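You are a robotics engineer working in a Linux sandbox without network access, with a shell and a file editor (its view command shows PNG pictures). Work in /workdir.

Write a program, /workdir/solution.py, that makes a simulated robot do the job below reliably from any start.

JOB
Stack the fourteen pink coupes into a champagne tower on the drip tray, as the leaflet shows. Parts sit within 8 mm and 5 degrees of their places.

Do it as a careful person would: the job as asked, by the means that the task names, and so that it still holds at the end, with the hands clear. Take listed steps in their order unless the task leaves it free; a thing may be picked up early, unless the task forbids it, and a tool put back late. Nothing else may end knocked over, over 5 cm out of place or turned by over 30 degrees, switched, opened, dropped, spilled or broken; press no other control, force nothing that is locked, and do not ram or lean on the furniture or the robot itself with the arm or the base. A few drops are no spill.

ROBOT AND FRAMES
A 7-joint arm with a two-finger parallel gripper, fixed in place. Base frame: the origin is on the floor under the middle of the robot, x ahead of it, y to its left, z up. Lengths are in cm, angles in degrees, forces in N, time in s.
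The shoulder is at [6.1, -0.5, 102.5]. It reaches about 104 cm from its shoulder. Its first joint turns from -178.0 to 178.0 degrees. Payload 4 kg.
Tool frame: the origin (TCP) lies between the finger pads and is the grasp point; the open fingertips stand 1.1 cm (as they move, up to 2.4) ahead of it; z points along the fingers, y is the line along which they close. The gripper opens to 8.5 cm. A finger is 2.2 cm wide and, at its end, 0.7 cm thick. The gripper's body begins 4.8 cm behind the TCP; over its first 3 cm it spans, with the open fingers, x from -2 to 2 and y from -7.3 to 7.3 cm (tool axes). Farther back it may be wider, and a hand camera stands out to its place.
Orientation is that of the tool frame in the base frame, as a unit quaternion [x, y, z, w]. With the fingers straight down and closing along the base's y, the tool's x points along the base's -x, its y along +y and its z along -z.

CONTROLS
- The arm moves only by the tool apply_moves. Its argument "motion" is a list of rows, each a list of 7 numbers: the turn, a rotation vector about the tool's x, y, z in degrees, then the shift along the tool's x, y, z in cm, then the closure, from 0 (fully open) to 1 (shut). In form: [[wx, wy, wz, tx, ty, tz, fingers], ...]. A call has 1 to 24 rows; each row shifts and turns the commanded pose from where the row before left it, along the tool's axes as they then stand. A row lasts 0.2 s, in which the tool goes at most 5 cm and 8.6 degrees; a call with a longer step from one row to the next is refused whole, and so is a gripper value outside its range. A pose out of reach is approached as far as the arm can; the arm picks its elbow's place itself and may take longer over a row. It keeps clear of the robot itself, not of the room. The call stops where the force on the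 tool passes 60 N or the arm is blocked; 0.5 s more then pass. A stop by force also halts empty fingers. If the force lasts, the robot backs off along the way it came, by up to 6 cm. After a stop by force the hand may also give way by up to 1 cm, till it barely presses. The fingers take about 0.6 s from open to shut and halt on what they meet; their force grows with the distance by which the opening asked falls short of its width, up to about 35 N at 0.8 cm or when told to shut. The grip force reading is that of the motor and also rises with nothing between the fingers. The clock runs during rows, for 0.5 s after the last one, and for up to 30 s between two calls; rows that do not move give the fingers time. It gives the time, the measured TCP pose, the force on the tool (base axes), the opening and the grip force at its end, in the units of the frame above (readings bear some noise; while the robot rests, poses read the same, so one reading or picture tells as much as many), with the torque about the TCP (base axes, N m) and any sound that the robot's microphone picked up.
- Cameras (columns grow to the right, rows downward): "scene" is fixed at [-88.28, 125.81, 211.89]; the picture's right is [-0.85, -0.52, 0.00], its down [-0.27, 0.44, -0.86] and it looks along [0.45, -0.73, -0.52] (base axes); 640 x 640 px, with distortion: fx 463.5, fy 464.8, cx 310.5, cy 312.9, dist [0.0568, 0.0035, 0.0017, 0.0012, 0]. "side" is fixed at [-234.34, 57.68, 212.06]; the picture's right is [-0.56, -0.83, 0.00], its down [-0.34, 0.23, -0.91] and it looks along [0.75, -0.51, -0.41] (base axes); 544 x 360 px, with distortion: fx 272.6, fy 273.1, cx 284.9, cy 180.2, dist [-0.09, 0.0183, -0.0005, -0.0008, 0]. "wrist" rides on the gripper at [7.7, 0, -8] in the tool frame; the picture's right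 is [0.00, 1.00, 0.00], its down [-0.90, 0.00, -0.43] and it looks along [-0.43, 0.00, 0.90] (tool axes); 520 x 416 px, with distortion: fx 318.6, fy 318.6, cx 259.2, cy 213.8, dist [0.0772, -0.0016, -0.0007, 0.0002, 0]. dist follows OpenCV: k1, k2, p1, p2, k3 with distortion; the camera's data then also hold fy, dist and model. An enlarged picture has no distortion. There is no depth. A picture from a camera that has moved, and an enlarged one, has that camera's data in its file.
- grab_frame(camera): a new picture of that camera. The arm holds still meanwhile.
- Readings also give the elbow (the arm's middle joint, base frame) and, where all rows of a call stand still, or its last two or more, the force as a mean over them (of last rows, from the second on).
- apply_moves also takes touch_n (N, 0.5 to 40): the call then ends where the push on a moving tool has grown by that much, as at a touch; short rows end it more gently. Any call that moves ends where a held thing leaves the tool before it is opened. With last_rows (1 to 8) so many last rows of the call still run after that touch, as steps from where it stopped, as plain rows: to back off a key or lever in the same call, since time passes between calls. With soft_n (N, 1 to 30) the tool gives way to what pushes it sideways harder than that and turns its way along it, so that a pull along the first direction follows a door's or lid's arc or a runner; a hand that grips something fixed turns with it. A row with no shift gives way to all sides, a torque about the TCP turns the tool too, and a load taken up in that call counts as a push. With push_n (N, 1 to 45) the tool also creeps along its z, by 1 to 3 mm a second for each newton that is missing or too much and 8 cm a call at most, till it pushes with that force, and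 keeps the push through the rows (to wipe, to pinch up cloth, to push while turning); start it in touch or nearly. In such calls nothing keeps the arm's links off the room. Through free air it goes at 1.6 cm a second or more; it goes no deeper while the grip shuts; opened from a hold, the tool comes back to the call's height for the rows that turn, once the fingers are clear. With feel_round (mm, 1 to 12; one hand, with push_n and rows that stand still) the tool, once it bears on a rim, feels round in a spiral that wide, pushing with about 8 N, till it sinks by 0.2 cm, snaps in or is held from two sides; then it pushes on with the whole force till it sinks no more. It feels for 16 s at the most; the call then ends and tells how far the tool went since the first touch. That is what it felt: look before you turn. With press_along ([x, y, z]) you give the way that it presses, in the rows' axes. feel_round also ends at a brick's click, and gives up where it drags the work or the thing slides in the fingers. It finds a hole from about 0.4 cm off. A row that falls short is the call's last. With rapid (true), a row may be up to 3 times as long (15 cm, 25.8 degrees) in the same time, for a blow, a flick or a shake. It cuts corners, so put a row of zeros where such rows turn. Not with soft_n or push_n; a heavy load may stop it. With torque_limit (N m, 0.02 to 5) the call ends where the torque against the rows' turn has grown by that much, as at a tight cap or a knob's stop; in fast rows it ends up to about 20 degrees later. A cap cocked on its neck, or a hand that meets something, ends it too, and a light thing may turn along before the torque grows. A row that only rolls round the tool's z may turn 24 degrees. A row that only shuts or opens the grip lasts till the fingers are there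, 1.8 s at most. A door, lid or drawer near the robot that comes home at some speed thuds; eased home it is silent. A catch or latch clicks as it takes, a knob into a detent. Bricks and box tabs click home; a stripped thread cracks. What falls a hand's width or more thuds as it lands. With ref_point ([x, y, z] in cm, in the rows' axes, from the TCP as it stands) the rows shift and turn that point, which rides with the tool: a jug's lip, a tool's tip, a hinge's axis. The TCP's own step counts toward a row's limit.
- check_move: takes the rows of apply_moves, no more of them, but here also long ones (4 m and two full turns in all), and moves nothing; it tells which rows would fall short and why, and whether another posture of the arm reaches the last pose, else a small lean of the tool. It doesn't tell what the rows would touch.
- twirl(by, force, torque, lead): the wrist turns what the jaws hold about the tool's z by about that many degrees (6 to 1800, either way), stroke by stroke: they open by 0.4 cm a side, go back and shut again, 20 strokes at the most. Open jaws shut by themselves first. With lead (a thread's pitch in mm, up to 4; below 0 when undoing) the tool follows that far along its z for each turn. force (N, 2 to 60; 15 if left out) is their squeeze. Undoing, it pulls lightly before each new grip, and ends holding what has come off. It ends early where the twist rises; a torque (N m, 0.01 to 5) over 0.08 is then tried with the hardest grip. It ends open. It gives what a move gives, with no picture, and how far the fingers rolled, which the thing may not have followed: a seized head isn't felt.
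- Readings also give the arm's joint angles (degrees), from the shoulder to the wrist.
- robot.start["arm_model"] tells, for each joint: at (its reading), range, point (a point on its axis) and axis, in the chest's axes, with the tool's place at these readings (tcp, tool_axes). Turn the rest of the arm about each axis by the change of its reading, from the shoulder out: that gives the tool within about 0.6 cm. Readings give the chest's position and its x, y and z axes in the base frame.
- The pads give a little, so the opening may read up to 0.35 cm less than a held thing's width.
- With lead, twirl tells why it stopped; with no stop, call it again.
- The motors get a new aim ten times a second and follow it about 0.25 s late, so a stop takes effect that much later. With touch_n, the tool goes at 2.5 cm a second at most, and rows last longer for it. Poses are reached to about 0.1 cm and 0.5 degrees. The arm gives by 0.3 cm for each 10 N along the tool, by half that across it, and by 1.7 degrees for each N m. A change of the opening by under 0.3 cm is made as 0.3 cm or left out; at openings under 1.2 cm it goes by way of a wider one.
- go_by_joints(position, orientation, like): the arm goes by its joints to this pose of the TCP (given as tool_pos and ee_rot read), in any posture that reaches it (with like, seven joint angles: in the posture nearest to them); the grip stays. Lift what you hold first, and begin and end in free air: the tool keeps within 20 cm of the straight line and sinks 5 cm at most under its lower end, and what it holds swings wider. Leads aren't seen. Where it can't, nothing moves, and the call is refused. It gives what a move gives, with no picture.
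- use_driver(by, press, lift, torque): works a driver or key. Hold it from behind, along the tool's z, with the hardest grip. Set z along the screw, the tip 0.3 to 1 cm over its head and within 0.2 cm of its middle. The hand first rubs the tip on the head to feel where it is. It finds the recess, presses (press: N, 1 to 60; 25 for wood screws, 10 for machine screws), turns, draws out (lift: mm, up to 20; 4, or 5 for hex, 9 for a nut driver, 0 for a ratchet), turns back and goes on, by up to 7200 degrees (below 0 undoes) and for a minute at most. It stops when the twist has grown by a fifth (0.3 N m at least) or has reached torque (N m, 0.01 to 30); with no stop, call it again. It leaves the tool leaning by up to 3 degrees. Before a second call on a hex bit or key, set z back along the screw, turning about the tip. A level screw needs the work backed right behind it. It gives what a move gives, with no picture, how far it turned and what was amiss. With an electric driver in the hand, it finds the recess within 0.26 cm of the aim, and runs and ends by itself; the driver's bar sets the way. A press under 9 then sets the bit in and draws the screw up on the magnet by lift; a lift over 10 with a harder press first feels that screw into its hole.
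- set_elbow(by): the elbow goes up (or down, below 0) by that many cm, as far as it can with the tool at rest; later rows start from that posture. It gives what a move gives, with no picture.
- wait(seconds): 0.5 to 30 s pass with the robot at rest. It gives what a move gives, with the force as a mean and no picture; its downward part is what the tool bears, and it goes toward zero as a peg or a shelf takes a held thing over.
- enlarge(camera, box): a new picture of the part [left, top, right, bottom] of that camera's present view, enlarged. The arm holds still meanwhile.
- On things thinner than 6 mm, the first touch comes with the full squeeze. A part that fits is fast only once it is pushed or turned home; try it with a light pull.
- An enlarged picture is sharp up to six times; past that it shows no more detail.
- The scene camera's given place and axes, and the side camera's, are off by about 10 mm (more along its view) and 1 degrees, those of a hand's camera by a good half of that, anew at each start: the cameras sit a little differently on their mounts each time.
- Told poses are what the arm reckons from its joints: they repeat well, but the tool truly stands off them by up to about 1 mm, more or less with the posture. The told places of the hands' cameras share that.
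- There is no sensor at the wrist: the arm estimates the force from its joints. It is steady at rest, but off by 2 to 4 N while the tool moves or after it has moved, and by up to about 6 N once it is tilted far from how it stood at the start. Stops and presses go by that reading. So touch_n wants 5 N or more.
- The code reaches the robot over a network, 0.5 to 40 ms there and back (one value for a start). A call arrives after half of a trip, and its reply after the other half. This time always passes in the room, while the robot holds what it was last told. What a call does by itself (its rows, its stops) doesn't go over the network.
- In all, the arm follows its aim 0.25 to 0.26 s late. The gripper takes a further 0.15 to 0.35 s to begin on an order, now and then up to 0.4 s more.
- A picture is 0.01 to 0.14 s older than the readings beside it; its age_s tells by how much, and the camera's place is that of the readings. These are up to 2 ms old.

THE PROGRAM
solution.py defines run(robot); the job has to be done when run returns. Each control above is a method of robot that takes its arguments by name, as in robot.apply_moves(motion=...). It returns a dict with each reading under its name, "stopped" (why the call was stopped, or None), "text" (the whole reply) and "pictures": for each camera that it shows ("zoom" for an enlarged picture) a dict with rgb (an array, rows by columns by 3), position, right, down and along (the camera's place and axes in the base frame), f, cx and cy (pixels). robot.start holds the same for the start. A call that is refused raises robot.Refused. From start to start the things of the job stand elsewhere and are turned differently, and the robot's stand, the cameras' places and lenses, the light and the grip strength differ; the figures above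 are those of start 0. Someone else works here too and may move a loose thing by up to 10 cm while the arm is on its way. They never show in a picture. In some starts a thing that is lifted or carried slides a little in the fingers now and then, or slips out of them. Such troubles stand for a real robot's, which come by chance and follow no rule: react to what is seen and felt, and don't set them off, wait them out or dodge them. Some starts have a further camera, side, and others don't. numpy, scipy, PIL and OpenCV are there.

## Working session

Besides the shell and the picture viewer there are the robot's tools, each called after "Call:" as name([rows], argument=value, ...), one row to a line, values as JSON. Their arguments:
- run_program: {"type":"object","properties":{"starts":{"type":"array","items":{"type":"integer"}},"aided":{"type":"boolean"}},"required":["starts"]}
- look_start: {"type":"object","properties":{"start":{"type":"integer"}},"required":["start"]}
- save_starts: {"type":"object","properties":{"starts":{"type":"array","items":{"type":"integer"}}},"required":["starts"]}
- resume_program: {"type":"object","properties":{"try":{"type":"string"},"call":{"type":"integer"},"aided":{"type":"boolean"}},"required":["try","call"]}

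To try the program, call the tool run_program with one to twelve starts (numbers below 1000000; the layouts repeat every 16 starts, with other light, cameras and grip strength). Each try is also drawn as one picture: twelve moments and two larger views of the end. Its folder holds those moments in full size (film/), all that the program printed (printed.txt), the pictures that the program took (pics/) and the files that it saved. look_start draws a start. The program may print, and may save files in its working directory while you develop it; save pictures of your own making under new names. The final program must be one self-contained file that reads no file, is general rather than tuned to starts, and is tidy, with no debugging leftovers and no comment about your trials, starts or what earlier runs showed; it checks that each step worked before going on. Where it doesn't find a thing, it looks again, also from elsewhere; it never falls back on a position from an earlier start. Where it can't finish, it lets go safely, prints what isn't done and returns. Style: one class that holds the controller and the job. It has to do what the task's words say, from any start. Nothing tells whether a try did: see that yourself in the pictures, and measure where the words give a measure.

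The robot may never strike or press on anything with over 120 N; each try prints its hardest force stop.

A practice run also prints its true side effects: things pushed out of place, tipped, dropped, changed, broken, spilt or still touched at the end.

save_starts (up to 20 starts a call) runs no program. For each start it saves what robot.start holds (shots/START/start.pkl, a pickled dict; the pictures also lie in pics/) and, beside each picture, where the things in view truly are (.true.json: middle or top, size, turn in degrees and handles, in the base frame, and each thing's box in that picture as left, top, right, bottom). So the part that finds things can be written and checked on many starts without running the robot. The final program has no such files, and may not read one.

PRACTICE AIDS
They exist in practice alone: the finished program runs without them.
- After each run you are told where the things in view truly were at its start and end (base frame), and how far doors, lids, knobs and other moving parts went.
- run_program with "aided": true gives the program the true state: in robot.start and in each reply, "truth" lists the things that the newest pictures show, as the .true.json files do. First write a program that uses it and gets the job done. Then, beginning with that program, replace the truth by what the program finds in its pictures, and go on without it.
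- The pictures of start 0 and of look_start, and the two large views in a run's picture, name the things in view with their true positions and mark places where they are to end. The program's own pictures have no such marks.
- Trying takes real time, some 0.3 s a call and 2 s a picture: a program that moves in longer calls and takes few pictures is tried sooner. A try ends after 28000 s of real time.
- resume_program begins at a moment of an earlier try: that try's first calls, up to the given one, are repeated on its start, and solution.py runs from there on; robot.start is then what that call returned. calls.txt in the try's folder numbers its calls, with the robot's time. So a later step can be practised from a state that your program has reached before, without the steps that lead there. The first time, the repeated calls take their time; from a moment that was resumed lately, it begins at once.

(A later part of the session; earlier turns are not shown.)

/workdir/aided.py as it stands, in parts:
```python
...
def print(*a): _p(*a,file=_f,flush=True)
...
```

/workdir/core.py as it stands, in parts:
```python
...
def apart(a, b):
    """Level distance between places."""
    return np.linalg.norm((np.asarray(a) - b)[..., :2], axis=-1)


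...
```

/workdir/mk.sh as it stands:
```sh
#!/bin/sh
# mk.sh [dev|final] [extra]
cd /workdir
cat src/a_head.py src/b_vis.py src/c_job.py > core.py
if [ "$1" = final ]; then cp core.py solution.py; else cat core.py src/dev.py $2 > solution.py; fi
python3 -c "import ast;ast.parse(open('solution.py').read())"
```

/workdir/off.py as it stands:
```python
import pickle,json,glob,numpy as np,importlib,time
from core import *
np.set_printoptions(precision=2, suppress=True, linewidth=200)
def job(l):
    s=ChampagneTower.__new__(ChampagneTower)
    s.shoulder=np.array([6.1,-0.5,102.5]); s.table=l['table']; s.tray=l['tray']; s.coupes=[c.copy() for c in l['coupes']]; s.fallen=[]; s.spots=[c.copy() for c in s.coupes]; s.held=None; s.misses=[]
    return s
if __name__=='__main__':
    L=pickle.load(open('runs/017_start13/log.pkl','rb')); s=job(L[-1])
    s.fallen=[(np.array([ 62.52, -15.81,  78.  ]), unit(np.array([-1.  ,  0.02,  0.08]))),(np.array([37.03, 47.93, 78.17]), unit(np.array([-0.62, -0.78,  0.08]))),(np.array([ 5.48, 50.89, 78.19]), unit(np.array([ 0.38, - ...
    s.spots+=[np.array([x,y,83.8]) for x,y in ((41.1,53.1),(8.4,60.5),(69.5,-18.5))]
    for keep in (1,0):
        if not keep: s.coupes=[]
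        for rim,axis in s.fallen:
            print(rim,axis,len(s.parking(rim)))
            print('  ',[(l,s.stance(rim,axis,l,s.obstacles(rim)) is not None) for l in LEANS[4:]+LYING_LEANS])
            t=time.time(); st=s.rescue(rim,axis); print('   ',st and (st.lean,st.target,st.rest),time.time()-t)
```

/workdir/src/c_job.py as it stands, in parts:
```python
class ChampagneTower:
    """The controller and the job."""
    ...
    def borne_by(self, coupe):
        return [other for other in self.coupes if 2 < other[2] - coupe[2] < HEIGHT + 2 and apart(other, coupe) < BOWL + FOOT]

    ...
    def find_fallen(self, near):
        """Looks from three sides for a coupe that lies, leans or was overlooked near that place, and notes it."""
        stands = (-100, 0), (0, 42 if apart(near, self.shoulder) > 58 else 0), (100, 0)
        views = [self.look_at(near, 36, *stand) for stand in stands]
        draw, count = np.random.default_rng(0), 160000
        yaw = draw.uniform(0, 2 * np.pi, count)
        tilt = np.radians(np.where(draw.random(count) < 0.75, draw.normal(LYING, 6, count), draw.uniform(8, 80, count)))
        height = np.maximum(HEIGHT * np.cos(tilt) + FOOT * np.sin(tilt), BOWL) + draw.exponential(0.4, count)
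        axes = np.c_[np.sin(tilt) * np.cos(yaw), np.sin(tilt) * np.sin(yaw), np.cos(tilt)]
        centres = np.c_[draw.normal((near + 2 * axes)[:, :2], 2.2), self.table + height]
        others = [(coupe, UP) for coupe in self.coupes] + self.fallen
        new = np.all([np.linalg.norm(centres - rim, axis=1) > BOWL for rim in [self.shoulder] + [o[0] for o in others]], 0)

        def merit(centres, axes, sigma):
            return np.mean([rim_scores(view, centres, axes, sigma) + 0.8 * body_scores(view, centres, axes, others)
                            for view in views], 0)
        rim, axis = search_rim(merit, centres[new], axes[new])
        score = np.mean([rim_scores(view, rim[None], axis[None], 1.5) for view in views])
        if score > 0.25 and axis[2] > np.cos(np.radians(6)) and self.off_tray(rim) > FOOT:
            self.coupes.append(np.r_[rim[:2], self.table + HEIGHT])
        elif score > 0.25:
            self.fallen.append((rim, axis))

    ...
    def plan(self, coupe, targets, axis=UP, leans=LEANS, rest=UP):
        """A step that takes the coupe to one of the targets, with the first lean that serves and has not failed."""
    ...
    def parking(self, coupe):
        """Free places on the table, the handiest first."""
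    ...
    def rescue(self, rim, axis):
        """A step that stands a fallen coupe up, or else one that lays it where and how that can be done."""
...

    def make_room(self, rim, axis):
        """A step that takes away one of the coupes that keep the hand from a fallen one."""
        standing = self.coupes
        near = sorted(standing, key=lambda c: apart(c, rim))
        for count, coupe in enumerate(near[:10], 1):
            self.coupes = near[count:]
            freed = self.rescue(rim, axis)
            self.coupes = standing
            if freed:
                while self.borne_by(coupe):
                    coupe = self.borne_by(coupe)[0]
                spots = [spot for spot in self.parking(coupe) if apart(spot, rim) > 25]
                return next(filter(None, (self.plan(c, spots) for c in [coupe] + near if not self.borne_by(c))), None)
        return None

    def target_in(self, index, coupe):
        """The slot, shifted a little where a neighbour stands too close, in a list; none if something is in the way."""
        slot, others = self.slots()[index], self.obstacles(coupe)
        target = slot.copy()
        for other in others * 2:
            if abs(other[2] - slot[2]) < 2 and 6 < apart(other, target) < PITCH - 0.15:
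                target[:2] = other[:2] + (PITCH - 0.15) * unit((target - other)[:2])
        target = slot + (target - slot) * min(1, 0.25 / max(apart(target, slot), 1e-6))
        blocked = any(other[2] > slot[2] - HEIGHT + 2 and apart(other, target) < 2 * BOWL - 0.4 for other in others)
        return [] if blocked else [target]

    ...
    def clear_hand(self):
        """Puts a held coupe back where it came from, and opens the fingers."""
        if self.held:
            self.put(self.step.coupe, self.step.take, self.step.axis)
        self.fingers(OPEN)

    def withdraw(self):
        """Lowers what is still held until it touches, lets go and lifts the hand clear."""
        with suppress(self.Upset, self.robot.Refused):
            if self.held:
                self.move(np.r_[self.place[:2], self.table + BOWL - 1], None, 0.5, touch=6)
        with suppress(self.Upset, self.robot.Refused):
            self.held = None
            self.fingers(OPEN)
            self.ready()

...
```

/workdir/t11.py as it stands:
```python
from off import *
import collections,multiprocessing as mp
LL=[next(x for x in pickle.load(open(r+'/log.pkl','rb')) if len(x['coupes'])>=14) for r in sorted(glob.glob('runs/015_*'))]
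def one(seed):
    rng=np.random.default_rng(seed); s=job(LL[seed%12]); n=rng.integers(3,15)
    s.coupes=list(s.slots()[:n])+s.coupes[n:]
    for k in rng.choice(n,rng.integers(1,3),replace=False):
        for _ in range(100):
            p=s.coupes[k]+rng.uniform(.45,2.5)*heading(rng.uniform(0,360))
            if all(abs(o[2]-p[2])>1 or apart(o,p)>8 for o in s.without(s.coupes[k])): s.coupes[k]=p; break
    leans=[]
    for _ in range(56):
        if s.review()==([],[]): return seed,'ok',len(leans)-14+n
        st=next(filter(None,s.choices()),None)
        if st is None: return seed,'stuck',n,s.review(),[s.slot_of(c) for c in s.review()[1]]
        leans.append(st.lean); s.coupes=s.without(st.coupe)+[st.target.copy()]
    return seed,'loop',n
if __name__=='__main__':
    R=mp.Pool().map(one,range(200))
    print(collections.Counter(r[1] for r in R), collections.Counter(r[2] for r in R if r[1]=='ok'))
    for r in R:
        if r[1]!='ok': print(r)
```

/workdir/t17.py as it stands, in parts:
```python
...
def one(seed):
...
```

```bash
cd /workdir && python3 - <<'E'
p='src/c_job.py'; s=open(p).read()
a=s.index("    def make_room(self"); b=s.index("    def target_in(self")
s=s[:a]+'''    def make_room(self, rim, axis):
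        """A step that takes away one of the coupes that keep the hand from a fallen one."""
        standing = self.coupes
        near = sorted((c for c in standing if apart(c, rim) < 25), key=lambda c: apart(c, rim))
        for count, coupe in enumerate(near, 1):
            self.coupes = [c for c in standing if apart(c, rim) >= 25] + near[count:]
            freed = self.rescue(rim, axis)
            self.coupes = standing
            if freed:
                while self.borne_by(coupe):
                    coupe = self.borne_by(coupe)[0]
                spots = [spot for spot in self.parking(coupe) if apart(spot, rim) > 26]
                return next(filter(None, (self.plan(c, spots) for c in [coupe] + near if not self.borne_by(c))), None)
        return None

'''+s[b:]
open(p,'w').write(s)
E
./mk.sh dev; time python3 t17.py 300
```

```text
Counter({'ok': 295, 'stuck': 3, 'loop': 2}) [(1, 65), (2, 100), (3, 65), (4, 38), (5, 9), (6, 6), (7, 6), (8, 3), (9, 1), (10, 1), (11, 1)] 7.003287596
86 loop 13 [0, 0, 0, 10, 18, 10, 10, 10, 10, 10, 10, 10, 10, 10, 10, 10, 10, 10, 10, 10]
117 loop 1 [26, 26, 26, 26, 26, 26, 26, 26, 26, 26, 26, 26, 26, 26, 26, 26, 26, 26, 26, 26]
141 stuck 5 1 [47. 19. 78.] rad 46 rel -169 tray -4 1
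143 stuck 12 9 [30. -0. 78.] rad 24 rel -154 tray 1 1
157 stuck 0 1 [61. 36. 78.] rad 66 rel -2 tray 1 1
real	4m53.271s
user	9m39.554s
sys	0m0.081s
```

```bash
cd /workdir && time python3 t11.py | cut -c1-200; cat t10.py | head -30
```

```text
Counter({'ok': 200}) Counter({np.int64(2): 70, np.int64(1): 65, np.int64(3): 22, np.int64(5): 13, np.int64(6): 8, np.int64(4): 6, np.int64(0): 5, np.int64(7): 4, np.int64(8): 4, np.int64(9): 3})
from off import *
import collections,multiprocessing as mp
def one(seed):
    rng=np.random.default_rng(seed); f0=rng.choice([0,45]); B=np.array([heading(f0),np.cross(UP,heading(f0))])
    t=np.array([rng.uniform(35,56),rng.uniform(-16,16)]); sh=np.array([6.1,-.5,0])
    s=job(dict(table=74.,tray=np.r_[(sh+t@B)[:2],f0+rng.uniform(-5,5)],coupes=[]))
    while len(s.coupes)<14:
        p=sh+(t+[rng.uniform(-17,33),rng.uniform(-55,55)])@B+83.8*UP
        if apart(p,sh)<88 and s.off_tray(p)>5.6 and all(apart(p,c)>9.6 for c in s.coupes): s.coupes.append(p)
    s.spots=[c.copy() for c in s.coupes]; leans=[]
    for _ in range(40):
        if s.review()==([],[]): return seed,'ok',leans,t
        st=next(filter(None,s.choices()),None)
        if st is None: return seed,'stuck %d left r %s'%(len(s.loose()),[round(apart(c,sh)) for c in s.loose()]),leans,t
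        leans.append(st.lean if s.off_tray(st.target)<0 else -st.lean-1); s.coupes=s.without(st.coupe)+[st.target.copy()]
    return seed,'loop',leans,t
if __name__=='__main__':
    R=mp.Pool().map(one,range(300))
    print(collections.Counter(r[1][:5] for r in R), collections.Counter(l for r in R for l in r[2]))
    for r in R:
        if r[1]!='ok': print(r)
real	0m39.337s
user	1m13.937s
sys	0m0.108s
```

```bash
cd /workdir && cat > t18.py <<'E'
import t17,sys
from off import *
o=ChampagneTower.choices
k=[0]
def ch(s):
    for i,st in enumerate(o(s)):
        if st and s.fallen and k[0]<8: k[0]+=1; print(i,st.coupe.round(0),'->',st.target.round(0),st.lean,'fallen',s.fallen[0][0].round(0),s.fallen[0][1])
        yield st
ChampagneTower.choices=ch
for seed in map(int,sys.argv[1:]):
    k[0]=0; print(t17.one(seed))
E
python3 t18.py 117 86 157 141
```

```text
1 [46. 43. 84.] -> [83. 13. 84.] 26 fallen [44. 56. 78.] [ 0.56 -0.82  0.08]
2 [83. 13. 84.] -> [46. 43. 84.] 26 fallen [44. 56. 78.] [ 0.56 -0.82  0.08]
1 [46. 43. 84.] -> [83. 13. 84.] 26 fallen [44. 56. 78.] [ 0.56 -0.82  0.08]
2 [83. 13. 84.] -> [46. 43. 84.] 26 fallen [44. 56. 78.] [ 0.56 -0.82  0.08]
1 [46. 43. 84.] -> [83. 13. 84.] 26 fallen [44. 56. 78.] [ 0.56 -0.82  0.08]
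2 [83. 13. 84.] -> [46. 43. 84.] 26 fallen [44. 56. 78.] [ 0.56 -0.82  0.08]
1 [46. 43. 84.] -> [83. 13. 84.] 26 fallen [44. 56. 78.] [ 0.56 -0.82  0.08]
2 [83. 13. 84.] -> [46. 43. 84.] 26 fallen [44. 56. 78.] [ 0.56 -0.82  0.08]
(117, 'loop', np.int64(1), [26, 26, 26, 26, 26, 26, 26, 26, 26, 26, 26, 26, 26, 26, 26, 26, 26, 26, 26, 26])
1 [46. 32. 94.] -> [63. 10. 84.] 0 fallen [32. 34. 78.] [-0.65  0.75  0.08]
1 [40. 26. 94.] -> [18. 56. 84.] 0 fallen [32. 34. 78.] [-0.65  0.75  0.08]
1 [46. 38. 84.] -> [64. -3. 84.] 0 fallen [32. 34. 78.] [-0.65  0.75  0.08]
1 [46. 20. 94.] -> [69. 20. 84.] 10 fallen [32. 34. 78.] [-0.65  0.75  0.08]
1 [52. 26. 94.] -> [76.  5. 84.] 18 fallen [32. 34. 78.] [-0.65  0.75  0.08]
2 [76.  5. 84.] -> [46. 38. 84.] 10 fallen [32. 34. 78.] [-0.65  0.75  0.08]
1 [46. 38. 84.] -> [76.  5. 84.] 10 fallen [32. 34. 78.] [-0.65  0.75  0.08]
2 [76.  5. 84.] -> [46. 38. 84.] 10 fallen [32. 34. 78.] [-0.65  0.75  0.08]
(86, 'loop', np.int64(13), [0, 0, 0, 10, 18, 10, 10, 10, 10, 10, 10, 10, 10, 10, 10, 10, 10, 10, 10, 10])
2 [79. -8. 84.] -> [49. 40. 84.] 18 fallen [61. 36. 78.] [0.85 0.52 0.08]
(157, 'stuck', np.int64(0), 1, array([61., 36., 78.]), 'rad 66', 'rel -2', 'tray 1', 1)
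1 [61.  1. 84.] -> [64. -3. 84.] 0 fallen [47. 19. 78.] [-0.81 -0.59  0.08]
(141, 'stuck', np.int64(5), 1, array([47., 19., 78.]), 'rad 46', 'rel -169', 'tray -4', 1)
```

```bash
cd /workdir && python3 - <<'E'
p='src/c_job.py'; s=open(p).read()
def rep(a,b):
    global s
    assert s.count(a)==1,a
    s=s.replace(a,b)
rep('''        """Looks from three sides for a coupe that lies, leans or was overlooked near that place, and notes it."""
        stands = (-100, 0), (0, 42 if apart(near, self.shoulder) > 58 else 0), (100, 0)
''','''        """Looks from all sides for a coupe that lies, leans or was overlooked near that place, and notes it."""
        radius = apart(near, self.shoulder)
        stands = [(-100, 0)] + [(0, 42)] * (radius > 48) + [(0, 0)] * (radius < 62) + [(100, 0)]
''')
rep("radius = apart(near, self.shoulder)\n        stands","radius = float(apart(near, self.shoulder))\n        stands")
rep('''        """Lowers what is still held until it touches, lets go and lifts the hand clear."""
''','''        """Puts back what is still held, or else lowers it until it touches; lets go and lifts the hand clear."""
        with suppress(self.Upset, self.robot.Refused):
            self.clear_hand()
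''')
open(p,'w').write(s)
E
./mk.sh dev b6.py
```

```text
(no output)
```

Call:
run_program(starts=[6,8,12,13,14,15,16,17,18,22], aided=true)

```text
start 6: the program ran to its end; ended at 1653 s after 839 calls; force stops 0; side effects: none; picture: runs/025_start6/film.png
truly, at the start (base frame, cm): drip tray middle [36.9, 35.8, 74.8], turned -48.0 degrees; champagne coupe middle [13.6, 42.0, 78.9], turned -48.0 degrees; champagne coupe middle [19.4, 50.6, 78.9], turned 135.0 degrees; champagne coupe middle [29.6, 62.9, 78.9], turned -79.0 degrees; champagne coupe middle [2.8, 51.8, 78.9], turned 135.0 degrees; champagne coupe middle [11.3, 57.0, 78.9], turned 135.0 degrees; champagne coupe middle [29.2, 82.0, 78.9], turned 14.0 degrees; champagne coupe middle [3.2, 67.4, 78.9], turned 128.0 degrees; champagne coupe middle [42.9, 11.0, 78.9], turned 137.0 degrees; champagne coupe middle [52.2, 17.5, 78.9], turned 135.0 degrees; champagne coupe middle [62.2, 28.8, 78.9], turned 129.0 degrees; champagne coupe middle [57.8, 4.4, 78.9], turned 142.0 degrees; champagne coupe middle [67.7, 11.8, 78.9], turned -169.0 degrees; champagne coupe middle [77.2, 21.1, 78.9], turned 55.0 degrees; champagne coupe middle [61.8, -10.0, 78.9], turned -147.0 degrees
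truly, at the end (base frame, cm): drip tray middle [36.9, 35.8, 74.8], turned -48.0 degrees; champagne coupe middle [31.1, 36.2, 89.2], turned -72.0 degrees; champagne coupe middle [36.5, 23.9, 79.4], turned 59.0 degrees; champagne coupe middle [31.3, 42.1, 79.4], turned -89.0 degrees; champagne coupe middle [22.6, 52.5, 78.9], turned -12.0 degrees; champagne coupe middle [25.1, 36.5, 79.4], turned -169.0 degrees; champagne coupe middle [37.6, 47.7, 79.4], turned -5.0 degrees; champagne coupe middle [48.8, 35.1, 79.4], turned 135.0 degrees; champagne coupe middle [36.5, 29.9, 89.2], turned -156.0 degrees; champagne coupe middle [43.0, 35.6, 89.2], turned -142.0 degrees; champagne coupe middle [37.0, 35.9, 79.4], turned -173.0 degrees; champagne coupe middle [37.5, 41.7, 89.2], turned -169.0 degrees; champagne coupe middle [42.7, 29.7, 79.4], turned -167.0 degrees; champagne coupe middle [43.1, 41.4, 79.4], turned 146.0 degrees; champagne coupe middle [30.6, 30.2, 79.4], turned -50.0 degrees
Setback: a coupe slipped out of the fingers.
Setback: no coupe can be brought to the next place.
Setback: a fallen coupe has rolled on.
Setback: a fallen coupe has rolled on.
Setback: a fallen coupe has rolled on.
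Setback: a fallen coupe has rolled on.
Setback: a fallen coupe has rolled on.
Setback: a fallen coupe has rolled on.
Setback: the fingers missed a bowl.
Not done: 1 of the tower's places are not seen to be filled; 1 coupes lie fallen.

start 8: the program ran to its end; ended at 763 s after 439 calls; force stops 0; side effects: none; picture: runs/025_start8/film.png
truly, at the start (base frame, cm): drip tray middle [44.9, 11.2, 74.8], turned -92.0 degrees; champagne coupe middle [33.0, 32.7, 78.9], turned 92.0 degrees; champagne coupe middle [44.7, 36.5, 78.9], turned -169.0 degrees; champagne coupe middle [78.4, 24.1, 78.9], turned -6.0 degrees; champagne coupe middle [33.6, 46.5, 78.9], turned 92.0 degrees; champagne coupe middle [44.3, 58.4, 78.9], turned -93.0 degrees; champagne coupe middle [58.1, 43.3, 78.9], turned 117.0 degrees; champagne coupe middle [30.9, 61.9, 78.9], turned 24.0 degrees; champagne coupe middle [33.0, -12.6, 78.9], turned 77.0 degrees; champagne coupe middle [50.4, -11.7, 78.9], turned 7.0 degrees; champagne coupe middle [64.7, -13.6, 78.9], turned -36.0 degrees; champagne coupe middle [32.9, -23.5, 78.9], turned 91.0 degrees; champagne coupe middle [44.5, -25.8, 78.9], turned 10.0 degrees; champagne coupe middle [52.1, -36.4, 78.9], turned 2.0 degrees; champagne coupe middle [34.3, -39.5, 78.9], turned -159.0 degrees; leaflet middle [83.4, -21.6, 87.3], turned -91.0 degrees
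truly, at the end (base frame, cm): drip tray middle [44.9, 11.2, 74.8], turned -92.0 degrees; champagne coupe middle [41.1, 15.4, 89.2], turned 63.0 degrees; champagne coupe middle [36.6, 11.3, 79.4], turned -167.0 degrees; champagne coupe middle [44.6, 2.9, 79.4], turned -134.0 degrees; champagne coupe middle [36.7, 19.8, 79.4], turned 51.0 degrees; champagne coupe middle [53.4, 19.3, 79.4], turned -128.0 degrees; champagne coupe middle [53.3, 10.9, 79.4], turned 135.0 degrees; champagne coupe middle [53.0, 2.5, 79.4], turned 12.0 degrees; champagne coupe middle [45.0, 11.1, 99.0], turned 121.0 degrees; champagne coupe middle [49.1, 6.9, 89.2], turned 81.0 degrees; champagne coupe middle [45.3, 19.6, 79.4], turned -6.0 degrees; champagne coupe middle [40.5, 7.1, 89.2], turned 175.0 degrees; champagne coupe middle [49.3, 15.2, 89.2], turned 64.0 degrees; champagne coupe middle [44.9, 11.2, 79.4], turned 82.0 degrees; champagne coupe middle [36.4, 3.0, 79.4], turned -64.0 degrees
Setback: a coupe slipped out of the fingers.
The tower of fourteen coupes stands.

start 12: the program ran to its end; ended at 825 s after 469 calls; force stops 0; side effects: none; picture: runs/025_start12/film.png
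truly, at the start (base frame, cm): drip tray middle [48.0, -0.4, 74.8], turned 90.0 degrees; champagne coupe middle [37.6, 22.8, 78.9], turned 77.0 degrees; champagne coupe middle [49.7, 20.2, 78.9], turned 95.0 degrees; champagne coupe middle [62.0, 27.0, 78.9], turned 143.0 degrees; champagne coupe middle [39.7, 35.2, 78.9], turned 88.0 degrees; champagne coupe middle [49.8, 32.2, 78.9], turned 86.0 degrees; champagne coupe middle [36.5, 51.7, 78.9], turned -83.0 degrees; champagne coupe middle [65.9, 47.2, 78.9], turned 81.0 degrees; champagne coupe middle [37.8, -21.3, 78.9], turned 90.0 degrees; champagne coupe middle [55.7, -21.7, 78.9], turned 94.0 degrees; champagne coupe middle [68.9, -22.0, 78.9], turned -108.0 degrees; champagne coupe middle [41.1, -36.4, 78.9], turned 91.0 degrees; champagne coupe middle [53.6, -36.3, 78.9], turned 25.0 degrees; champagne coupe middle [68.8, -38.4, 78.9], turned -159.0 degrees; champagne coupe middle [53.3, -51.5, 78.9], turned 77.0 degrees
truly, at the end (base frame, cm): drip tray middle [48.0, -0.4, 74.8], turned 90.0 degrees; champagne coupe middle [43.9, -4.6, 89.2], turned -5.0 degrees; champagne coupe middle [44.0, 3.9, 89.2], turned 76.0 degrees; champagne coupe middle [56.5, -8.9, 79.4], turned 52.0 degrees; champagne coupe middle [52.3, -4.8, 89.2], turned -23.0 degrees; champagne coupe middle [39.7, -0.5, 79.4], turned 3.0 degrees; champagne coupe middle [48.2, -8.8, 79.4], turned 171.0 degrees; champagne coupe middle [56.4, 8.0, 79.4], turned 52.0 degrees; champagne coupe middle [48.0, -0.4, 99.0], turned 123.0 degrees; champagne coupe middle [39.6, -8.9, 79.4], turned 69.0 degrees; champagne coupe middle [48.1, 7.9, 79.4], turned -33.0 degrees; champagne coupe middle [52.3, 3.7, 89.2], turned 141.0 degrees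; champagne coupe middle [39.7, 8.0, 79.4], turned 76.0 degrees; champagne coupe middle [48.0, -0.4, 79.4], turned -30.0 degrees; champagne coupe middle [56.4, -0.4, 79.4], turned -176.0 degrees
Setback: a coupe slipped out of the fingers.
Setback: a fallen coupe has rolled on.
The tower of fourteen coupes stands.

start 13: the program ran to its end; ended at 4708 s after 3666 calls; force stops 0; side effects: none; picture: runs/025_start13/film.png
truly, at the start (base frame, cm): drip tray middle [48.1, 27.7, 74.8], turned -48.0 degrees; champagne coupe middle [21.4, 31.9, 78.9], turned 130.0 degrees; champagne coupe middle [30.2, 40.6, 78.9], turned 140.0 degrees; champagne coupe middle [41.1, 53.1, 78.9], turned 131.0 degrees; champagne coupe middle [12.7, 41.1, 78.9], turned -18.0 degrees; champagne coupe middle [21.1, 49.9, 78.9], turned 151.0 degrees; champagne coupe middle [23.4, 69.1, 78.9], turned -81.0 degrees; champagne coupe middle [8.4, 60.5, 78.9], turned -165.0 degrees; champagne coupe middle [52.9, 1.0, 78.9], turned -42.0 degrees; champagne coupe middle [64.4, 7.0, 78.9], turned -132.0 degrees; champagne coupe middle [73.5, 20.9, 78.9], turned 115.0 degrees; champagne coupe middle [58.6, -9.0, 78.9], turned 127.0 degrees; champagne coupe middle [69.5, -18.5, 78.9], turned 34.0 degrees; champagne coupe middle [79.1, -8.4, 78.9], turned -44.0 degrees
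truly, at the end (base frame, cm): drip tray middle [48.2, 27.8, 74.8], turned -49.0 degrees; champagne coupe middle [17.9, 56.9, 78.9], turned 144.0 degrees; champagne coupe middle [63.7, 6.2, 78.9], turned 142.0 degrees; champagne coupe middle [53.9, 21.5, 79.4], turned 69.0 degrees; champagne coupe middle [12.8, 41.1, 78.9], turned -21.0 degrees; champagne coupe middle [33.1, 51.4, 78.9], turned 137.0 degrees; champagne coupe middle [54.6, 33.5, 79.4], turned 173.0 degrees; champagne coupe middle [42.2, 29.4, 89.2], turned 158.0 degrees; champagne coupe middle [54.4, 27.1, 89.2], turned -59.0 degrees; champagne coupe middle [36.4, 28.6, 79.4], turned -96.0 degrees; champagne coupe middle [42.8, 34.8, 79.4], turned 145.0 degrees; champagne coupe middle [42.1, 22.2, 79.4], turned 133.0 degrees; champagne coupe middle [48.6, 27.7, 79.4], turned 46.0 degrees; champagne coupe middle [60.1, 27.1, 79.4], turned 165.0 degrees; champagne coupe middle [49.0, 39.6, 79.4], turned 5.0 degrees
Setback: a coupe slipped out of the fingers.
Setback: a coupe would not stand in its place.
Setback: the coupes will not stay in their places.
Setback: the coupes will not stay in their places.
Setback: the coupes will not stay in their places.
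Setback: the coupes will not stay in their places.
Setback: the coupes will not stay in their places.
Setback: the coupes will not stay in their places.
Setback: the coupes will not stay in their places.
Not done: 7 of the tower's places are not seen to be filled; 1 coupes lie fallen.

start 14: the program ran to its end; ended at 639 s after 366 calls; force stops 0; side effects: none; picture: runs/025_start14/film.png
truly, at the start (base frame, cm): drip tray middle [46.0, 26.3, 74.8], turned -45.0 degrees; champagne coupe middle [25.8, 34.8, 78.9], turned 135.0 degrees; champagne coupe middle [33.6, 43.5, 78.9], turned 135.0 degrees; champagne coupe middle [38.2, 55.8, 78.9], turned -172.0 degrees; champagne coupe middle [16.1, 44.0, 78.9], turned -46.0 degrees; champagne coupe middle [25.3, 50.3, 78.9], turned 147.0 degrees; champagne coupe middle [23.9, 70.0, 78.9], turned -79.0 degrees; champagne coupe middle [16.2, 58.4, 78.9], turned 49.0 degrees; champagne coupe middle [56.2, 5.6, 78.9], turned 120.0 degrees; champagne coupe middle [69.7, 17.0, 78.9], turned 154.0 degrees; champagne coupe middle [72.5, 32.8, 78.9], turned -76.0 degrees; champagne coupe middle [77.0, -16.7, 78.9], turned -22.0 degrees; champagne coupe middle [67.3, -6.3, 78.9], turned 95.0 degrees; champagne coupe middle [88.1, 13.6, 78.9], turned -90.0 degrees; champagne coupe middle [76.1, 5.4, 78.9], turned -4.0 degrees
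truly, at the end (base frame, cm): drip tray middle [46.0, 26.3, 74.8], turned -45.0 degrees; champagne coupe middle [46.2, 26.5, 99.0], turned 93.0 degrees; champagne coupe middle [51.9, 26.5, 89.2], turned 56.0 degrees; champagne coupe middle [52.0, 20.4, 79.4], turned 128.0 degrees; champagne coupe middle [46.0, 20.5, 89.2], turned -122.0 degrees; champagne coupe middle [46.1, 32.3, 89.2], turned 97.0 degrees; champagne coupe middle [40.0, 32.3, 79.4], turned -117.0 degrees; champagne coupe middle [46.1, 14.5, 79.4], turned -43.0 degrees; champagne coupe middle [40.1, 26.3, 89.2], turned 151.0 degrees; champagne coupe middle [46.1, 26.3, 79.4], turned 142.0 degrees; champagne coupe middle [52.0, 32.4, 79.4], turned -128.0 degrees; champagne coupe middle [57.8, 26.5, 79.4], turned -33.0 degrees; champagne coupe middle [40.3, 20.5, 79.4], turned 102.0 degrees; champagne coupe middle [45.8, 38.3, 79.4], turned -57.0 degrees; champagne coupe middle [34.1, 26.5, 79.4], turned 34.0 degrees
Setback: a coupe slipped out of the fingers.
The tower of fourteen coupes stands.

start 15: the program ran to its end; ended at 2437 s after 1148 calls; force stops 0; side effects: tower coupe broken; picture: runs/025_start15/film.png
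truly, at the start (base frame, cm): drip tray middle [52.0, -5.6, 74.8], turned -93.0 degrees; champagne coupe middle [36.3, 18.4, 78.9], turned 87.0 degrees; champagne coupe middle [48.7, 17.2, 78.9], turned -15.0 degrees; champagne coupe middle [62.6, 21.7, 78.9], turned 25.0 degrees; champagne coupe middle [37.6, 32.1, 78.9], turned 109.0 degrees; champagne coupe middle [49.5, 28.3, 78.9], turned 89.0 degrees; champagne coupe middle [57.2, 43.9, 78.9], turned 50.0 degrees; champagne coupe middle [43.8, 43.9, 78.9], turned 177.0 degrees; champagne coupe middle [36.6, -28.5, 78.9], turned 94.0 degrees; champagne coupe middle [52.0, -27.9, 78.9], turned 11.0 degrees; champagne coupe middle [65.9, -29.1, 78.9], turned 69.0 degrees; champagne coupe middle [37.2, -39.9, 78.9], turned 85.0 degrees; champagne coupe middle [66.4, -42.9, 78.9], turned 62.0 degrees; champagne coupe middle [53.1, -38.8, 78.9], turned 10.0 degrees; champagne coupe middle [37.8, -55.2, 78.9], turned 179.0 degrees
truly, at the end (base frame, cm): drip tray middle [52.0, -5.6, 74.8], turned -93.0 degrees; champagne coupe middle [-1295.2, -95.4, -5995.1], turned 81.0 degrees; champagne coupe middle [55.9, -10.2, 89.2], turned -104.0 degrees; champagne coupe middle [51.5, -14.0, 79.4], turned -48.0 degrees; champagne coupe middle [48.1, -1.2, 89.2], turned 63.0 degrees; champagne coupe middle [43.2, -13.6, 79.4], turned 3.0 degrees; champagne coupe middle [60.3, -6.1, 79.4], turned 64.0 degrees; champagne coupe middle [44.2, 3.3, 79.4], turned 136.0 degrees; champagne coupe middle [47.6, -9.8, 89.2], turned 87.0 degrees; champagne coupe middle [43.7, -5.2, 79.4], turned -5.0 degrees; champagne coupe middle [60.1, -14.7, 79.4], turned 30.0 degrees; champagne coupe middle [56.4, -1.7, 89.2], turned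 134.0 degrees; champagne coupe middle [60.8, 2.3, 79.4], turned 101.0 degrees; champagne coupe middle [52.1, -5.7, 79.4], turned 2.0 degrees; champagne coupe middle [52.4, 2.8, 79.4], turned -121.0 degrees
Setback: a coupe slipped out of the fingers.
Setback: no coupe can be brought to the next place.
Setback: no coupe can be brought to the next place.
Setback: no coupe can be brought to the next place.
Setback: no coupe can be brought to the next place.
Setback: no coupe can be brought to the next place.
Setback: no coupe can be brought to the next place.
Setback: no coupe can be brought to the next place.
Not done: 1 of the tower's places are not seen to be filled; 0 coupes lie fallen.

start 16: the program ran to its end; ended at 846 s after 453 calls; force stops 0; side effects: none; picture: runs/025_start16/film.png
truly, at the start (base frame, cm): drip tray middle [45.6, 24.4, 74.8], turned -45.0 degrees; champagne coupe middle [21.7, 30.8, 78.9], turned 143.0 degrees; champagne coupe middle [28.2, 42.2, 78.9], turned 129.0 degrees; champagne coupe middle [40.0, 47.7, 78.9], turned 143.0 degrees; champagne coupe middle [12.3, 43.7, 78.9], turned 100.0 degrees; champagne coupe middle [0.0, 56.8, 78.9], turned -8.0 degrees; champagne coupe middle [42.2, 62.9, 78.9], turned 106.0 degrees; champagne coupe middle [28.7, 58.5, 78.9], turned 21.0 degrees; champagne coupe middle [80.3, -5.9, 78.9], turned -116.0 degrees; champagne coupe middle [63.2, 10.2, 78.9], turned 134.0 degrees; champagne coupe middle [70.0, 33.7, 78.9], turned -61.0 degrees; champagne coupe middle [52.3, 0.1, 78.9], turned -27.0 degrees; champagne coupe middle [68.4, 1.1, 78.9], turned 48.0 degrees; champagne coupe middle [75.9, 19.4, 78.9], turned 130.0 degrees; champagne coupe middle [70.6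, -14.9, 78.9], turned -163.0 degrees
truly, at the end (base frame, cm): drip tray middle [45.6, 24.4, 74.8], turned -45.0 degrees; champagne coupe middle [21.7, 30.8, 78.9], turned 143.0 degrees; champagne coupe middle [14.2, 57.3, 78.9], turned 157.0 degrees; champagne coupe middle [40.0, 47.7, 78.9], turned 143.0 degrees; champagne coupe middle [12.3, 43.7, 78.9], turned 100.0 degrees; champagne coupe middle [0.0, 56.8, 78.9], turned -8.0 degrees; champagne coupe middle [51.6, 30.4, 79.4], turned 24.0 degrees; champagne coupe middle [28.7, 58.5, 78.9], turned 21.0 degrees; champagne coupe middle [45.5, 36.4, 79.4], turned -69.0 degrees; champagne coupe middle [63.2, 10.2, 78.9], turned 134.0 degrees; champagne coupe middle [39.7, 30.5, 79.4], turned -47.0 degrees; champagne coupe middle [52.3, 0.1, 78.9], turned -27.0 degrees; champagne coupe middle [68.4, 1.1, 78.9], turned 48.0 degrees; champagne coupe middle [57.5, 24.4, 79.4], turned 89.0 degrees; champagne coupe middle [38.8, 29.3, 78.0], turned 108.0 degrees
Setback: a coupe slipped out of the fingers.
Setback: a fallen coupe has rolled on.
Setback: a fallen coupe has rolled on.
Setback: a fallen coupe has rolled on.
Setback: a fallen coupe has rolled on.
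Setback: a fallen coupe has rolled on.
Setback: a fallen coupe has rolled on.
Setback: a fallen coupe has rolled on.
Not done: 10 of the tower's places are not seen to be filled; 1 coupes lie fallen.

start 17: the program ran to its end; ended at 1125 s after 594 calls; force stops 0; side effects: none; picture: runs/025_start17/film.png
truly, at the start (base frame, cm): drip tray middle [38.5, 38.5, 74.8], turned -45.0 degrees; champagne coupe middle [11.6, 48.2, 78.9], turned -22.0 degrees; champagne coupe middle [25.7, 55.2, 78.9], turned 141.0 degrees; champagne coupe middle [49.9, 62.5, 78.9], turned 136.0 degrees; champagne coupe middle [10.3, 62.9, 78.9], turned -40.0 degrees; champagne coupe middle [14.4, 78.4, 78.9], turned -101.0 degrees; champagne coupe middle [33.1, 63.0, 78.9], turned 130.0 degrees; champagne coupe middle [-1.4, 67.6, 78.9], turned -83.0 degrees; champagne coupe middle [54.0, 22.8, 78.9], turned -175.0 degrees; champagne coupe middle [55.3, 51.5, 78.9], turned 56.0 degrees; champagne coupe middle [70.8, 31.0, 78.9], turned 90.0 degrees; champagne coupe middle [70.9, 2.8, 78.9], turned -83.0 degrees; champagne coupe middle [66.8, 15.9, 78.9], turned 147.0 degrees; champagne coupe middle [44.8, 14.0, 78.9], turned -42.0 degrees; champagne coupe middle [54.3, 6.2, 78.9], turned -35.0 degrees
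truly, at the end (base frame, cm): drip tray middle [38.5, 38.5, 74.8], turned -45.0 degrees; champagne coupe middle [38.4, 32.7, 89.2], turned -16.0 degrees; champagne coupe middle [38.6, 26.6, 79.4], turned 85.0 degrees; champagne coupe middle [44.5, 44.5, 79.4], turned -175.0 degrees; champagne coupe middle [38.7, 44.6, 89.2], turned 38.0 degrees; champagne coupe middle [38.6, 50.4, 79.4], turned -127.0 degrees; champagne coupe middle [38.6, 38.6, 79.4], turned 154.0 degrees; champagne coupe middle [50.5, 38.6, 79.4], turned 147.0 degrees; champagne coupe middle [44.4, 38.6, 89.2], turned -69.0 degrees; champagne coupe middle [32.7, 44.6, 79.4], turned 69.0 degrees; champagne coupe middle [44.6, 32.6, 79.4], turned 39.0 degrees; champagne coupe middle [26.8, 38.6, 79.4], turned -23.0 degrees; champagne coupe middle [32.5, 32.7, 79.4], turned -137.0 degrees; champagne coupe middle [38.6, 38.6, 99.0], turned -13.0 degrees; champagne coupe middle [32.8, 38.7, 89.2], turned 13.0 degrees
Setback: a coupe slipped out of the fingers.
Setback: the arm fell short of a pose.
The tower of fourteen coupes stands.

start 18: the program ran to its end; ended at 639 s after 376 calls; force stops 0; side effects: none; picture: runs/025_start18/film.png
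truly, at the start (base frame, cm): drip tray middle [43.6, -15.4, 74.8], turned -90.0 degrees; champagne coupe middle [33.6, 4.9, 78.9], turned 94.0 degrees; champagne coupe middle [44.7, 7.5, 78.9], turned 87.0 degrees; champagne coupe middle [66.5, -0.2, 78.9], turned 92.0 degrees; champagne coupe middle [32.7, 16.8, 78.9], turned 58.0 degrees; champagne coupe middle [46.2, 18.5, 78.9], turned -109.0 degrees; champagne coupe middle [61.8, 26.7, 78.9], turned -65.0 degrees; champagne coupe middle [41.2, 33.4, 78.9], turned -9.0 degrees; champagne coupe middle [31.2, -36.7, 78.9], turned 89.0 degrees; champagne coupe middle [46.2, -37.2, 78.9], turned 97.0 degrees; champagne coupe middle [57.9, -41.4, 78.9], turned 108.0 degrees; champagne coupe middle [37.7, -47.9, 78.9], turned 171.0 degrees; champagne coupe middle [51.2, -60.4, 78.9], turned 151.0 degrees; champagne coupe middle [37.5, -59.3, 78.9], turned -6.0 degrees
truly, at the end (base frame, cm): drip tray middle [43.6, -15.4, 74.8], turned -90.0 degrees; champagne coupe middle [43.7, -15.4, 99.0], turned 36.0 degrees; champagne coupe middle [39.7, -11.4, 89.2], turned 57.0 degrees; champagne coupe middle [43.7, -15.4, 79.4], turned 50.0 degrees; champagne coupe middle [39.6, -19.7, 89.2], turned -20.0 degrees; champagne coupe middle [48.0, -19.7, 89.2], turned 160.0 degrees; champagne coupe middle [43.6, -7.0, 79.4], turned -101.0 degrees; champagne coupe middle [35.4, -23.9, 79.4], turned -90.0 degrees; champagne coupe middle [47.9, -11.2, 89.2], turned 125.0 degrees; champagne coupe middle [35.2, -7.1, 79.4], turned 126.0 degrees; champagne coupe middle [52.2, -23.8, 79.4], turned 84.0 degrees; champagne coupe middle [35.3, -15.5, 79.4], turned -162.0 degrees; champagne coupe middle [43.8, -23.9, 79.4],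 turned -179.0 degrees; champagne coupe middle [52.1, -7.0, 79.4], turned -168.0 degrees; champagne coupe middle [52.1, -15.4, 79.4], turned -50.0 degrees
Setback: a coupe slipped out of the fingers.
The tower of fourteen coupes stands.

start 22: the program ran to its end; ended at 732 s after 326 calls; force stops 0; side effects: none; picture: runs/025_start22/film.png
truly, at the start (base frame, cm): drip tray middle [36.9, 35.8, 74.8], turned -48.0 degrees; champagne coupe middle [13.6, 42.0, 78.9], turned -48.0 degrees; champagne coupe middle [29.6, 62.9, 78.9], turned -79.0 degrees; champagne coupe middle [11.3, 57.0, 78.9], turned 135.0 degrees; champagne coupe middle [29.2, 82.0, 78.9], turned 14.0 degrees; champagne coupe middle [3.2, 67.4, 78.9], turned 128.0 degrees; champagne coupe middle [42.9, 11.0, 78.9], turned 137.0 degrees; champagne coupe middle [52.2, 17.5, 78.9], turned 135.0 degrees; champagne coupe middle [62.2, 28.8, 78.9], turned 129.0 degrees; champagne coupe middle [57.8, 4.4, 78.9], turned 142.0 degrees; champagne coupe middle [67.7, 11.8, 78.9], turned -169.0 degrees; champagne coupe middle [77.2, 21.1, 78.9], turned 55.0 degrees; champagne coupe middle [61.8, -10.0, 78.9], turned -147.0 degrees
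truly, at the end (base frame, cm): drip tray middle [36.9, 35.8, 74.8], turned -48.0 degrees; champagne coupe middle [13.6, 42.0, 78.9], turned -48.0 degrees; champagne coupe middle [19.4, 50.6, 78.9], turned 135.0 degrees; champagne coupe middle [19.9, 64.8, 78.9], turned -70.0 degrees; champagne coupe middle [2.8, 51.8, 78.9], turned 135.0 degrees; champagne coupe middle [11.3, 57.0, 78.9], turned 135.0 degrees; champagne coupe middle [43.3, 55.1, 77.8], turned -64.0 degrees; champagne coupe middle [3.2, 67.4, 78.9], turned 128.0 degrees; champagne coupe middle [42.9, 11.0, 78.9], turned 137.0 degrees; champagne coupe middle [52.2, 17.5, 78.9], turned 135.0 degrees; champagne coupe middle [62.2, 28.8, 78.9], turned 129.0 degrees; champagne coupe middle [57.8, 4.4, 78.9], turned 142.0 degrees
Setback: a coupe slipped out of the fingers.
Setback: no coupe can be brought to the next place.
Setback: no coupe can be brought to the next place.
Setback: no coupe can be brought to the next place.
Setback: no coupe can be brought to the next place.
Setback: no coupe can be brought to the next place.
Setback: no coupe can be brought to the next place.
Setback: no coupe can be brought to the next place.
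Not done: 14 of the tower's places are not seen to be filled; 1 coupes lie fallen.
```

```bash
cd /workdir && for s in 6 16 22 15; do echo "== $s"; awk '/FORCED/{f=1} f' runs/025_start$s/dbg.txt | grep -E "FORCED|LYING|=== step|UPSET|STRAYS|NOPICK" | sed 's/np.float64//g; s/array//g' | cut -c1-215 | head -${n:-22}; done
```

```text
== 6
FORCED DROP at [30.52, 45.11, 105.77]
UPSET a coupe slipped out of the fingers
STRAYS [[23.0, 52.0, 78.0]]
LYING [23.01 51.99 77.55] [] [] [([22.6, 52.5, 78.9], 180)]
STRAYS [[23.0, 53.0, 78.0]]
LYING [23.01 52.99 77.55] [] [] [([22.6, 52.5, 78.9], 180)]
STRAYS [[23.0, 53.0, 78.0]]
LYING [23.01 52.99 77.55] [] [] [([22.6, 52.5, 78.9], 180)]
=== step [52.35 17.54 83.85] -> [43.01 35.5  94.15] slot 10 lean 0 axis [0. 0. 1.] [0. 0. 1.] roll 0.00 turns [0, 60]
=== step [13.73 42.01 83.85] -> [31.12 36.12 94.15] slot 11 lean 0 axis [0. 0. 1.] [0. 0. 1.] roll 0.00 turns [0, 0]
=== step [43.04 10.99 83.85] -> [36.76 29.89 94.15] slot 12 lean 0 axis [0. 0. 1.] [0. 0. 1.] roll 0.00 turns [0, 40]
UPSET no coupe can be brought to the next place
STRAYS [[23.0, 52.0, 78.0]]
LYING [23.01 51.99 77.55] [] [] [([22.6, 52.5, 78.9], 180)]
STRAYS [[23.0, 53.0, 78.0]]
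LYING [23.01 52.99 77.55] [] [] [([22.6, 52.5, 78.9], 180)]
STRAYS [[23.0, 52.0, 78.0]]
LYING [23.01 51.99 77.55] [(([26.09, 48.15, 80.99]), ([ 0.61, -0.67,  0.42]))] [(([23.09, 51.42, 78.93]), (65.09467086586875))] [([22.6, 52.5, 78.9], 180)]
=== step [26.09 48.15 80.99] -> [17.3  57.09 78.05] slot 3 lean 85 axis [ 0.61 -0.67  0.42] [-0.96  0.27  0.08] roll 0.00 turns [-115, 85]
UPSET a fallen coupe has rolled on
STRAYS [[23.0, 52.0, 78.0]]
LYING [23.01 51.99 77.55] [(([25.84, 48.07, 81.22]), ([ 0.6 , -0.68,  0.42]))] [(([22.9 , 51.42, 79.18]), (65.40542091570738))] [([22.6, 52.5, 78.9], 180)]
== 16
FORCED DROP at [50.99, 21.03, 95.73]
UPSET a coupe slipped out of the fingers
STRAYS [[36.0, 27.0, 78.0]]
LYING [36.  27.  77.5] [(([34.55, 27.  , 79.58]), ([-0.95, -0.26,  0.15]))] [(([39.22, 28.29, 78.83]), (81.21099240501809))] [([39.7, 30.5, 79.4], 0), ([38.8, 29.3, 78.0], 85)]
=== step [28.24 42.34 83.8 ] -> [14.07 57.44 83.8 ] slot 3 lean 0 axis [0. 0. 1.] [0. 0. 1.] roll 0.00 turns [0, 0]
=== step [28.24 42.31 83.8 ] -> [14.07 57.44 83.8 ] slot 3 lean 0 axis [0. 0. 1.] [0. 0. 1.] roll 0.00 turns [0, 0]
=== step [34.55 27.   79.58] -> [29.21 41.73 78.  ] slot 3 lean -70 axis [-0.95 -0.26  0.15] [ 0.59 -0.81  0.08] roll 0.14 turns [-27, 65]
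UPSET a fallen coupe has rolled on
STRAYS [[36.0, 27.0, 78.0]]
LYING [36.  27.  77.5] [(([34.55, 26.97, 79.47]), ([-0.95, -0.28,  0.16]))] [(([39.19, 28.32, 78.68]), (80.69624480612238))] [([39.7, 30.5, 79.4], 0), ([38.8, 29.3, 78.0], 85)]
=== step [34.55 26.97 79.47] -> [29.21 41.73 78.  ] slot 3 lean -70 axis [-0.95 -0.28  0.16] [ 0.59 -0.81  0.08] roll 0.12 turns [-26, 65]
UPSET a fallen coupe has rolled on
STRAYS [[36.0, 27.0, 78.0]]
LYING [36.  27.  77.5] [(([34.62, 26.9 , 79.42]), ([-0.94, -0.29,  0.15]))] [(([39.25, 28.34, 78.7 ]), (81.63390412842607))] [([39.7, 30.5, 79.4], 0), ([38.8, 29.3, 78.0], 85)]
=== step [34.62 26.9  79.42] -> [29.21 41.73 78.  ] slot 3 lean -70 axis [-0.94 -0.29  0.15] [ 0.59 -0.81  0.08] roll 0.10 turns [-25, 65]
UPSET a fallen coupe has rolled on
STRAYS [[36.0, 27.0, 78.0]]
LYING [36.  27.  77.5] [(([34.57, 27.02, 79.72]), ([-0.95, -0.27,  0.17]))] [(([39.22, 28.35, 78.9 ]), (80.38598506528722))] [([39.7, 30.5, 79.4], 0), ([38.8, 29.3, 78.0], 85)]
=== step [34.57 27.02 79.72] -> [29.21 41.73 78.  ] slot 3 lean -70 axis [-0.95 -0.27  0.17] [ 0.59 -0.81  0.08] roll 0.13 turns [-26, 65]
UPSET a fallen coupe has rolled on
STRAYS [[36.0, 27.0, 78.0]]
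LYING [36.  27.  77.5] [(([34.59, 26.94, 79.67]), ([-0.95, -0.27,  0.15]))] [(([39.25, 28.28, 78.93]), (81.31832179799963))] [([39.7, 30.5, 79.4], 0), ([38.8, 29.3, 78.0], 85)]
== 22
FORCED DROP at [36.38, 50.24, 96.47]
UPSET a coupe slipped out of the fingers
STRAYS [[46.0, 56.0, 78.0]]
LYING [46.   56.   77.53] [(([47.51, 57.36, 77.93]), ([0.9 , 0.42, 0.05]))] [(([43.08, 55.28, 77.67]), (86.91668745602222))] [([43.3, 55.1, 77.8], 89)]
=== step [29.56 62.95 83.83] -> [19.72 64.56 83.83] slot 0 lean 0 axis [0. 0. 1.] [0. 0. 1.] roll 0.00 turns [0, 0]
UPSET no coupe can be brought to the next place
STRAYS [[46.0, 56.0, 78.0]]
LYING [46.   56.   77.53] [(([47.57, 57.34, 77.88]), ([0.91, 0.41, 0.05]))] [(([43.11, 55.33, 77.63]), (87.0744737150853))] [([43.3, 55.1, 77.8], 89)]
UPSET no coupe can be brought to the next place
STRAYS [[46.0, 56.0, 78.0]]
LYING [46.   56.   77.53] [(([47.56, 57.34, 77.75]), ([0.9 , 0.43, 0.05]))] [(([43.13, 55.25, 77.51]), (87.17884980903686))] [([43.3, 55.1, 77.8], 89)]
UPSET no coupe can be brought to the next place
STRAYS [[46.0, 56.0, 78.0]]
LYING [46.   56.   77.53] [(([47.52, 57.3 , 77.92]), ([0.91, 0.42, 0.05]))] [(([43.07, 55.25, 77.68]), (87.27799211260434))] [([43.3, 55.1, 77.8], 89)]
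UPSET no coupe can be brought to the next place
STRAYS [[46.0, 56.0, 78.0]]
LYING [46.   56.   77.53] [(([47.51, 57.32, 77.93]), ([0.91, 0.42, 0.05]))] [(([43.07, 55.27, 77.7 ]), (87.2304907351504))] [([43.3, 55.1, 77.8], 89)]
UPSET no coupe can be brought to the next place
STRAYS [[46.0, 56.0, 78.0]]
LYING [46.   56.   77.53] [(([47.59, 57.25, 77.73]), ([0.91, 0.42, 0.05]))] [(([43.16, 55.18, 77.49]), (87.11220848428836))] [([43.3, 55.1, 77.8], 89)]
UPSET no coupe can be brought to the next place
STRAYS [[46.0, 56.0, 78.0]]
== 15
FORCED DROP at [39.93, 15.72, 105.72]
UPSET a coupe slipped out of the fingers
STRAYS [[95.0, -33.0, 78.0]]
LYING [ 94.99 -33.01  77.55] [] [] []
STRAYS [[95.0, -33.0, 78.0]]
LYING [ 94.99 -33.01  77.55] [] [] []
STRAYS [[95.0, -33.0, 78.0], [79.0, -20.0, 78.0]]
LYING [ 94.99 -33.01  77.55] [] [] []
LYING [ 78.99 -20.01  77.55] [] [] []
UPSET no coupe can be brought to the next place
STRAYS [[95.0, -33.0, 78.0]]
LYING [ 94.99 -33.01  77.55] [] [] []
STRAYS [[95.0, -33.0, 78.0]]
LYING [ 94.99 -33.01  77.55] [] [] []
STRAYS [[95.0, -33.0, 78.0], [79.0, -19.0, 78.0]]
LYING [ 94.99 -33.01  77.55] [] [] []
LYING [ 78.99 -19.01  77.55] [] [] []
UPSET no coupe can be brought to the next place
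STRAYS [[95.0, -33.0, 78.0]]
LYING [ 94.99 -33.01  77.55] [] [] []
STRAYS [[95.0, -33.0, 78.0]]
LYING [ 94.99 -33.01  77.55] [] [] []
```

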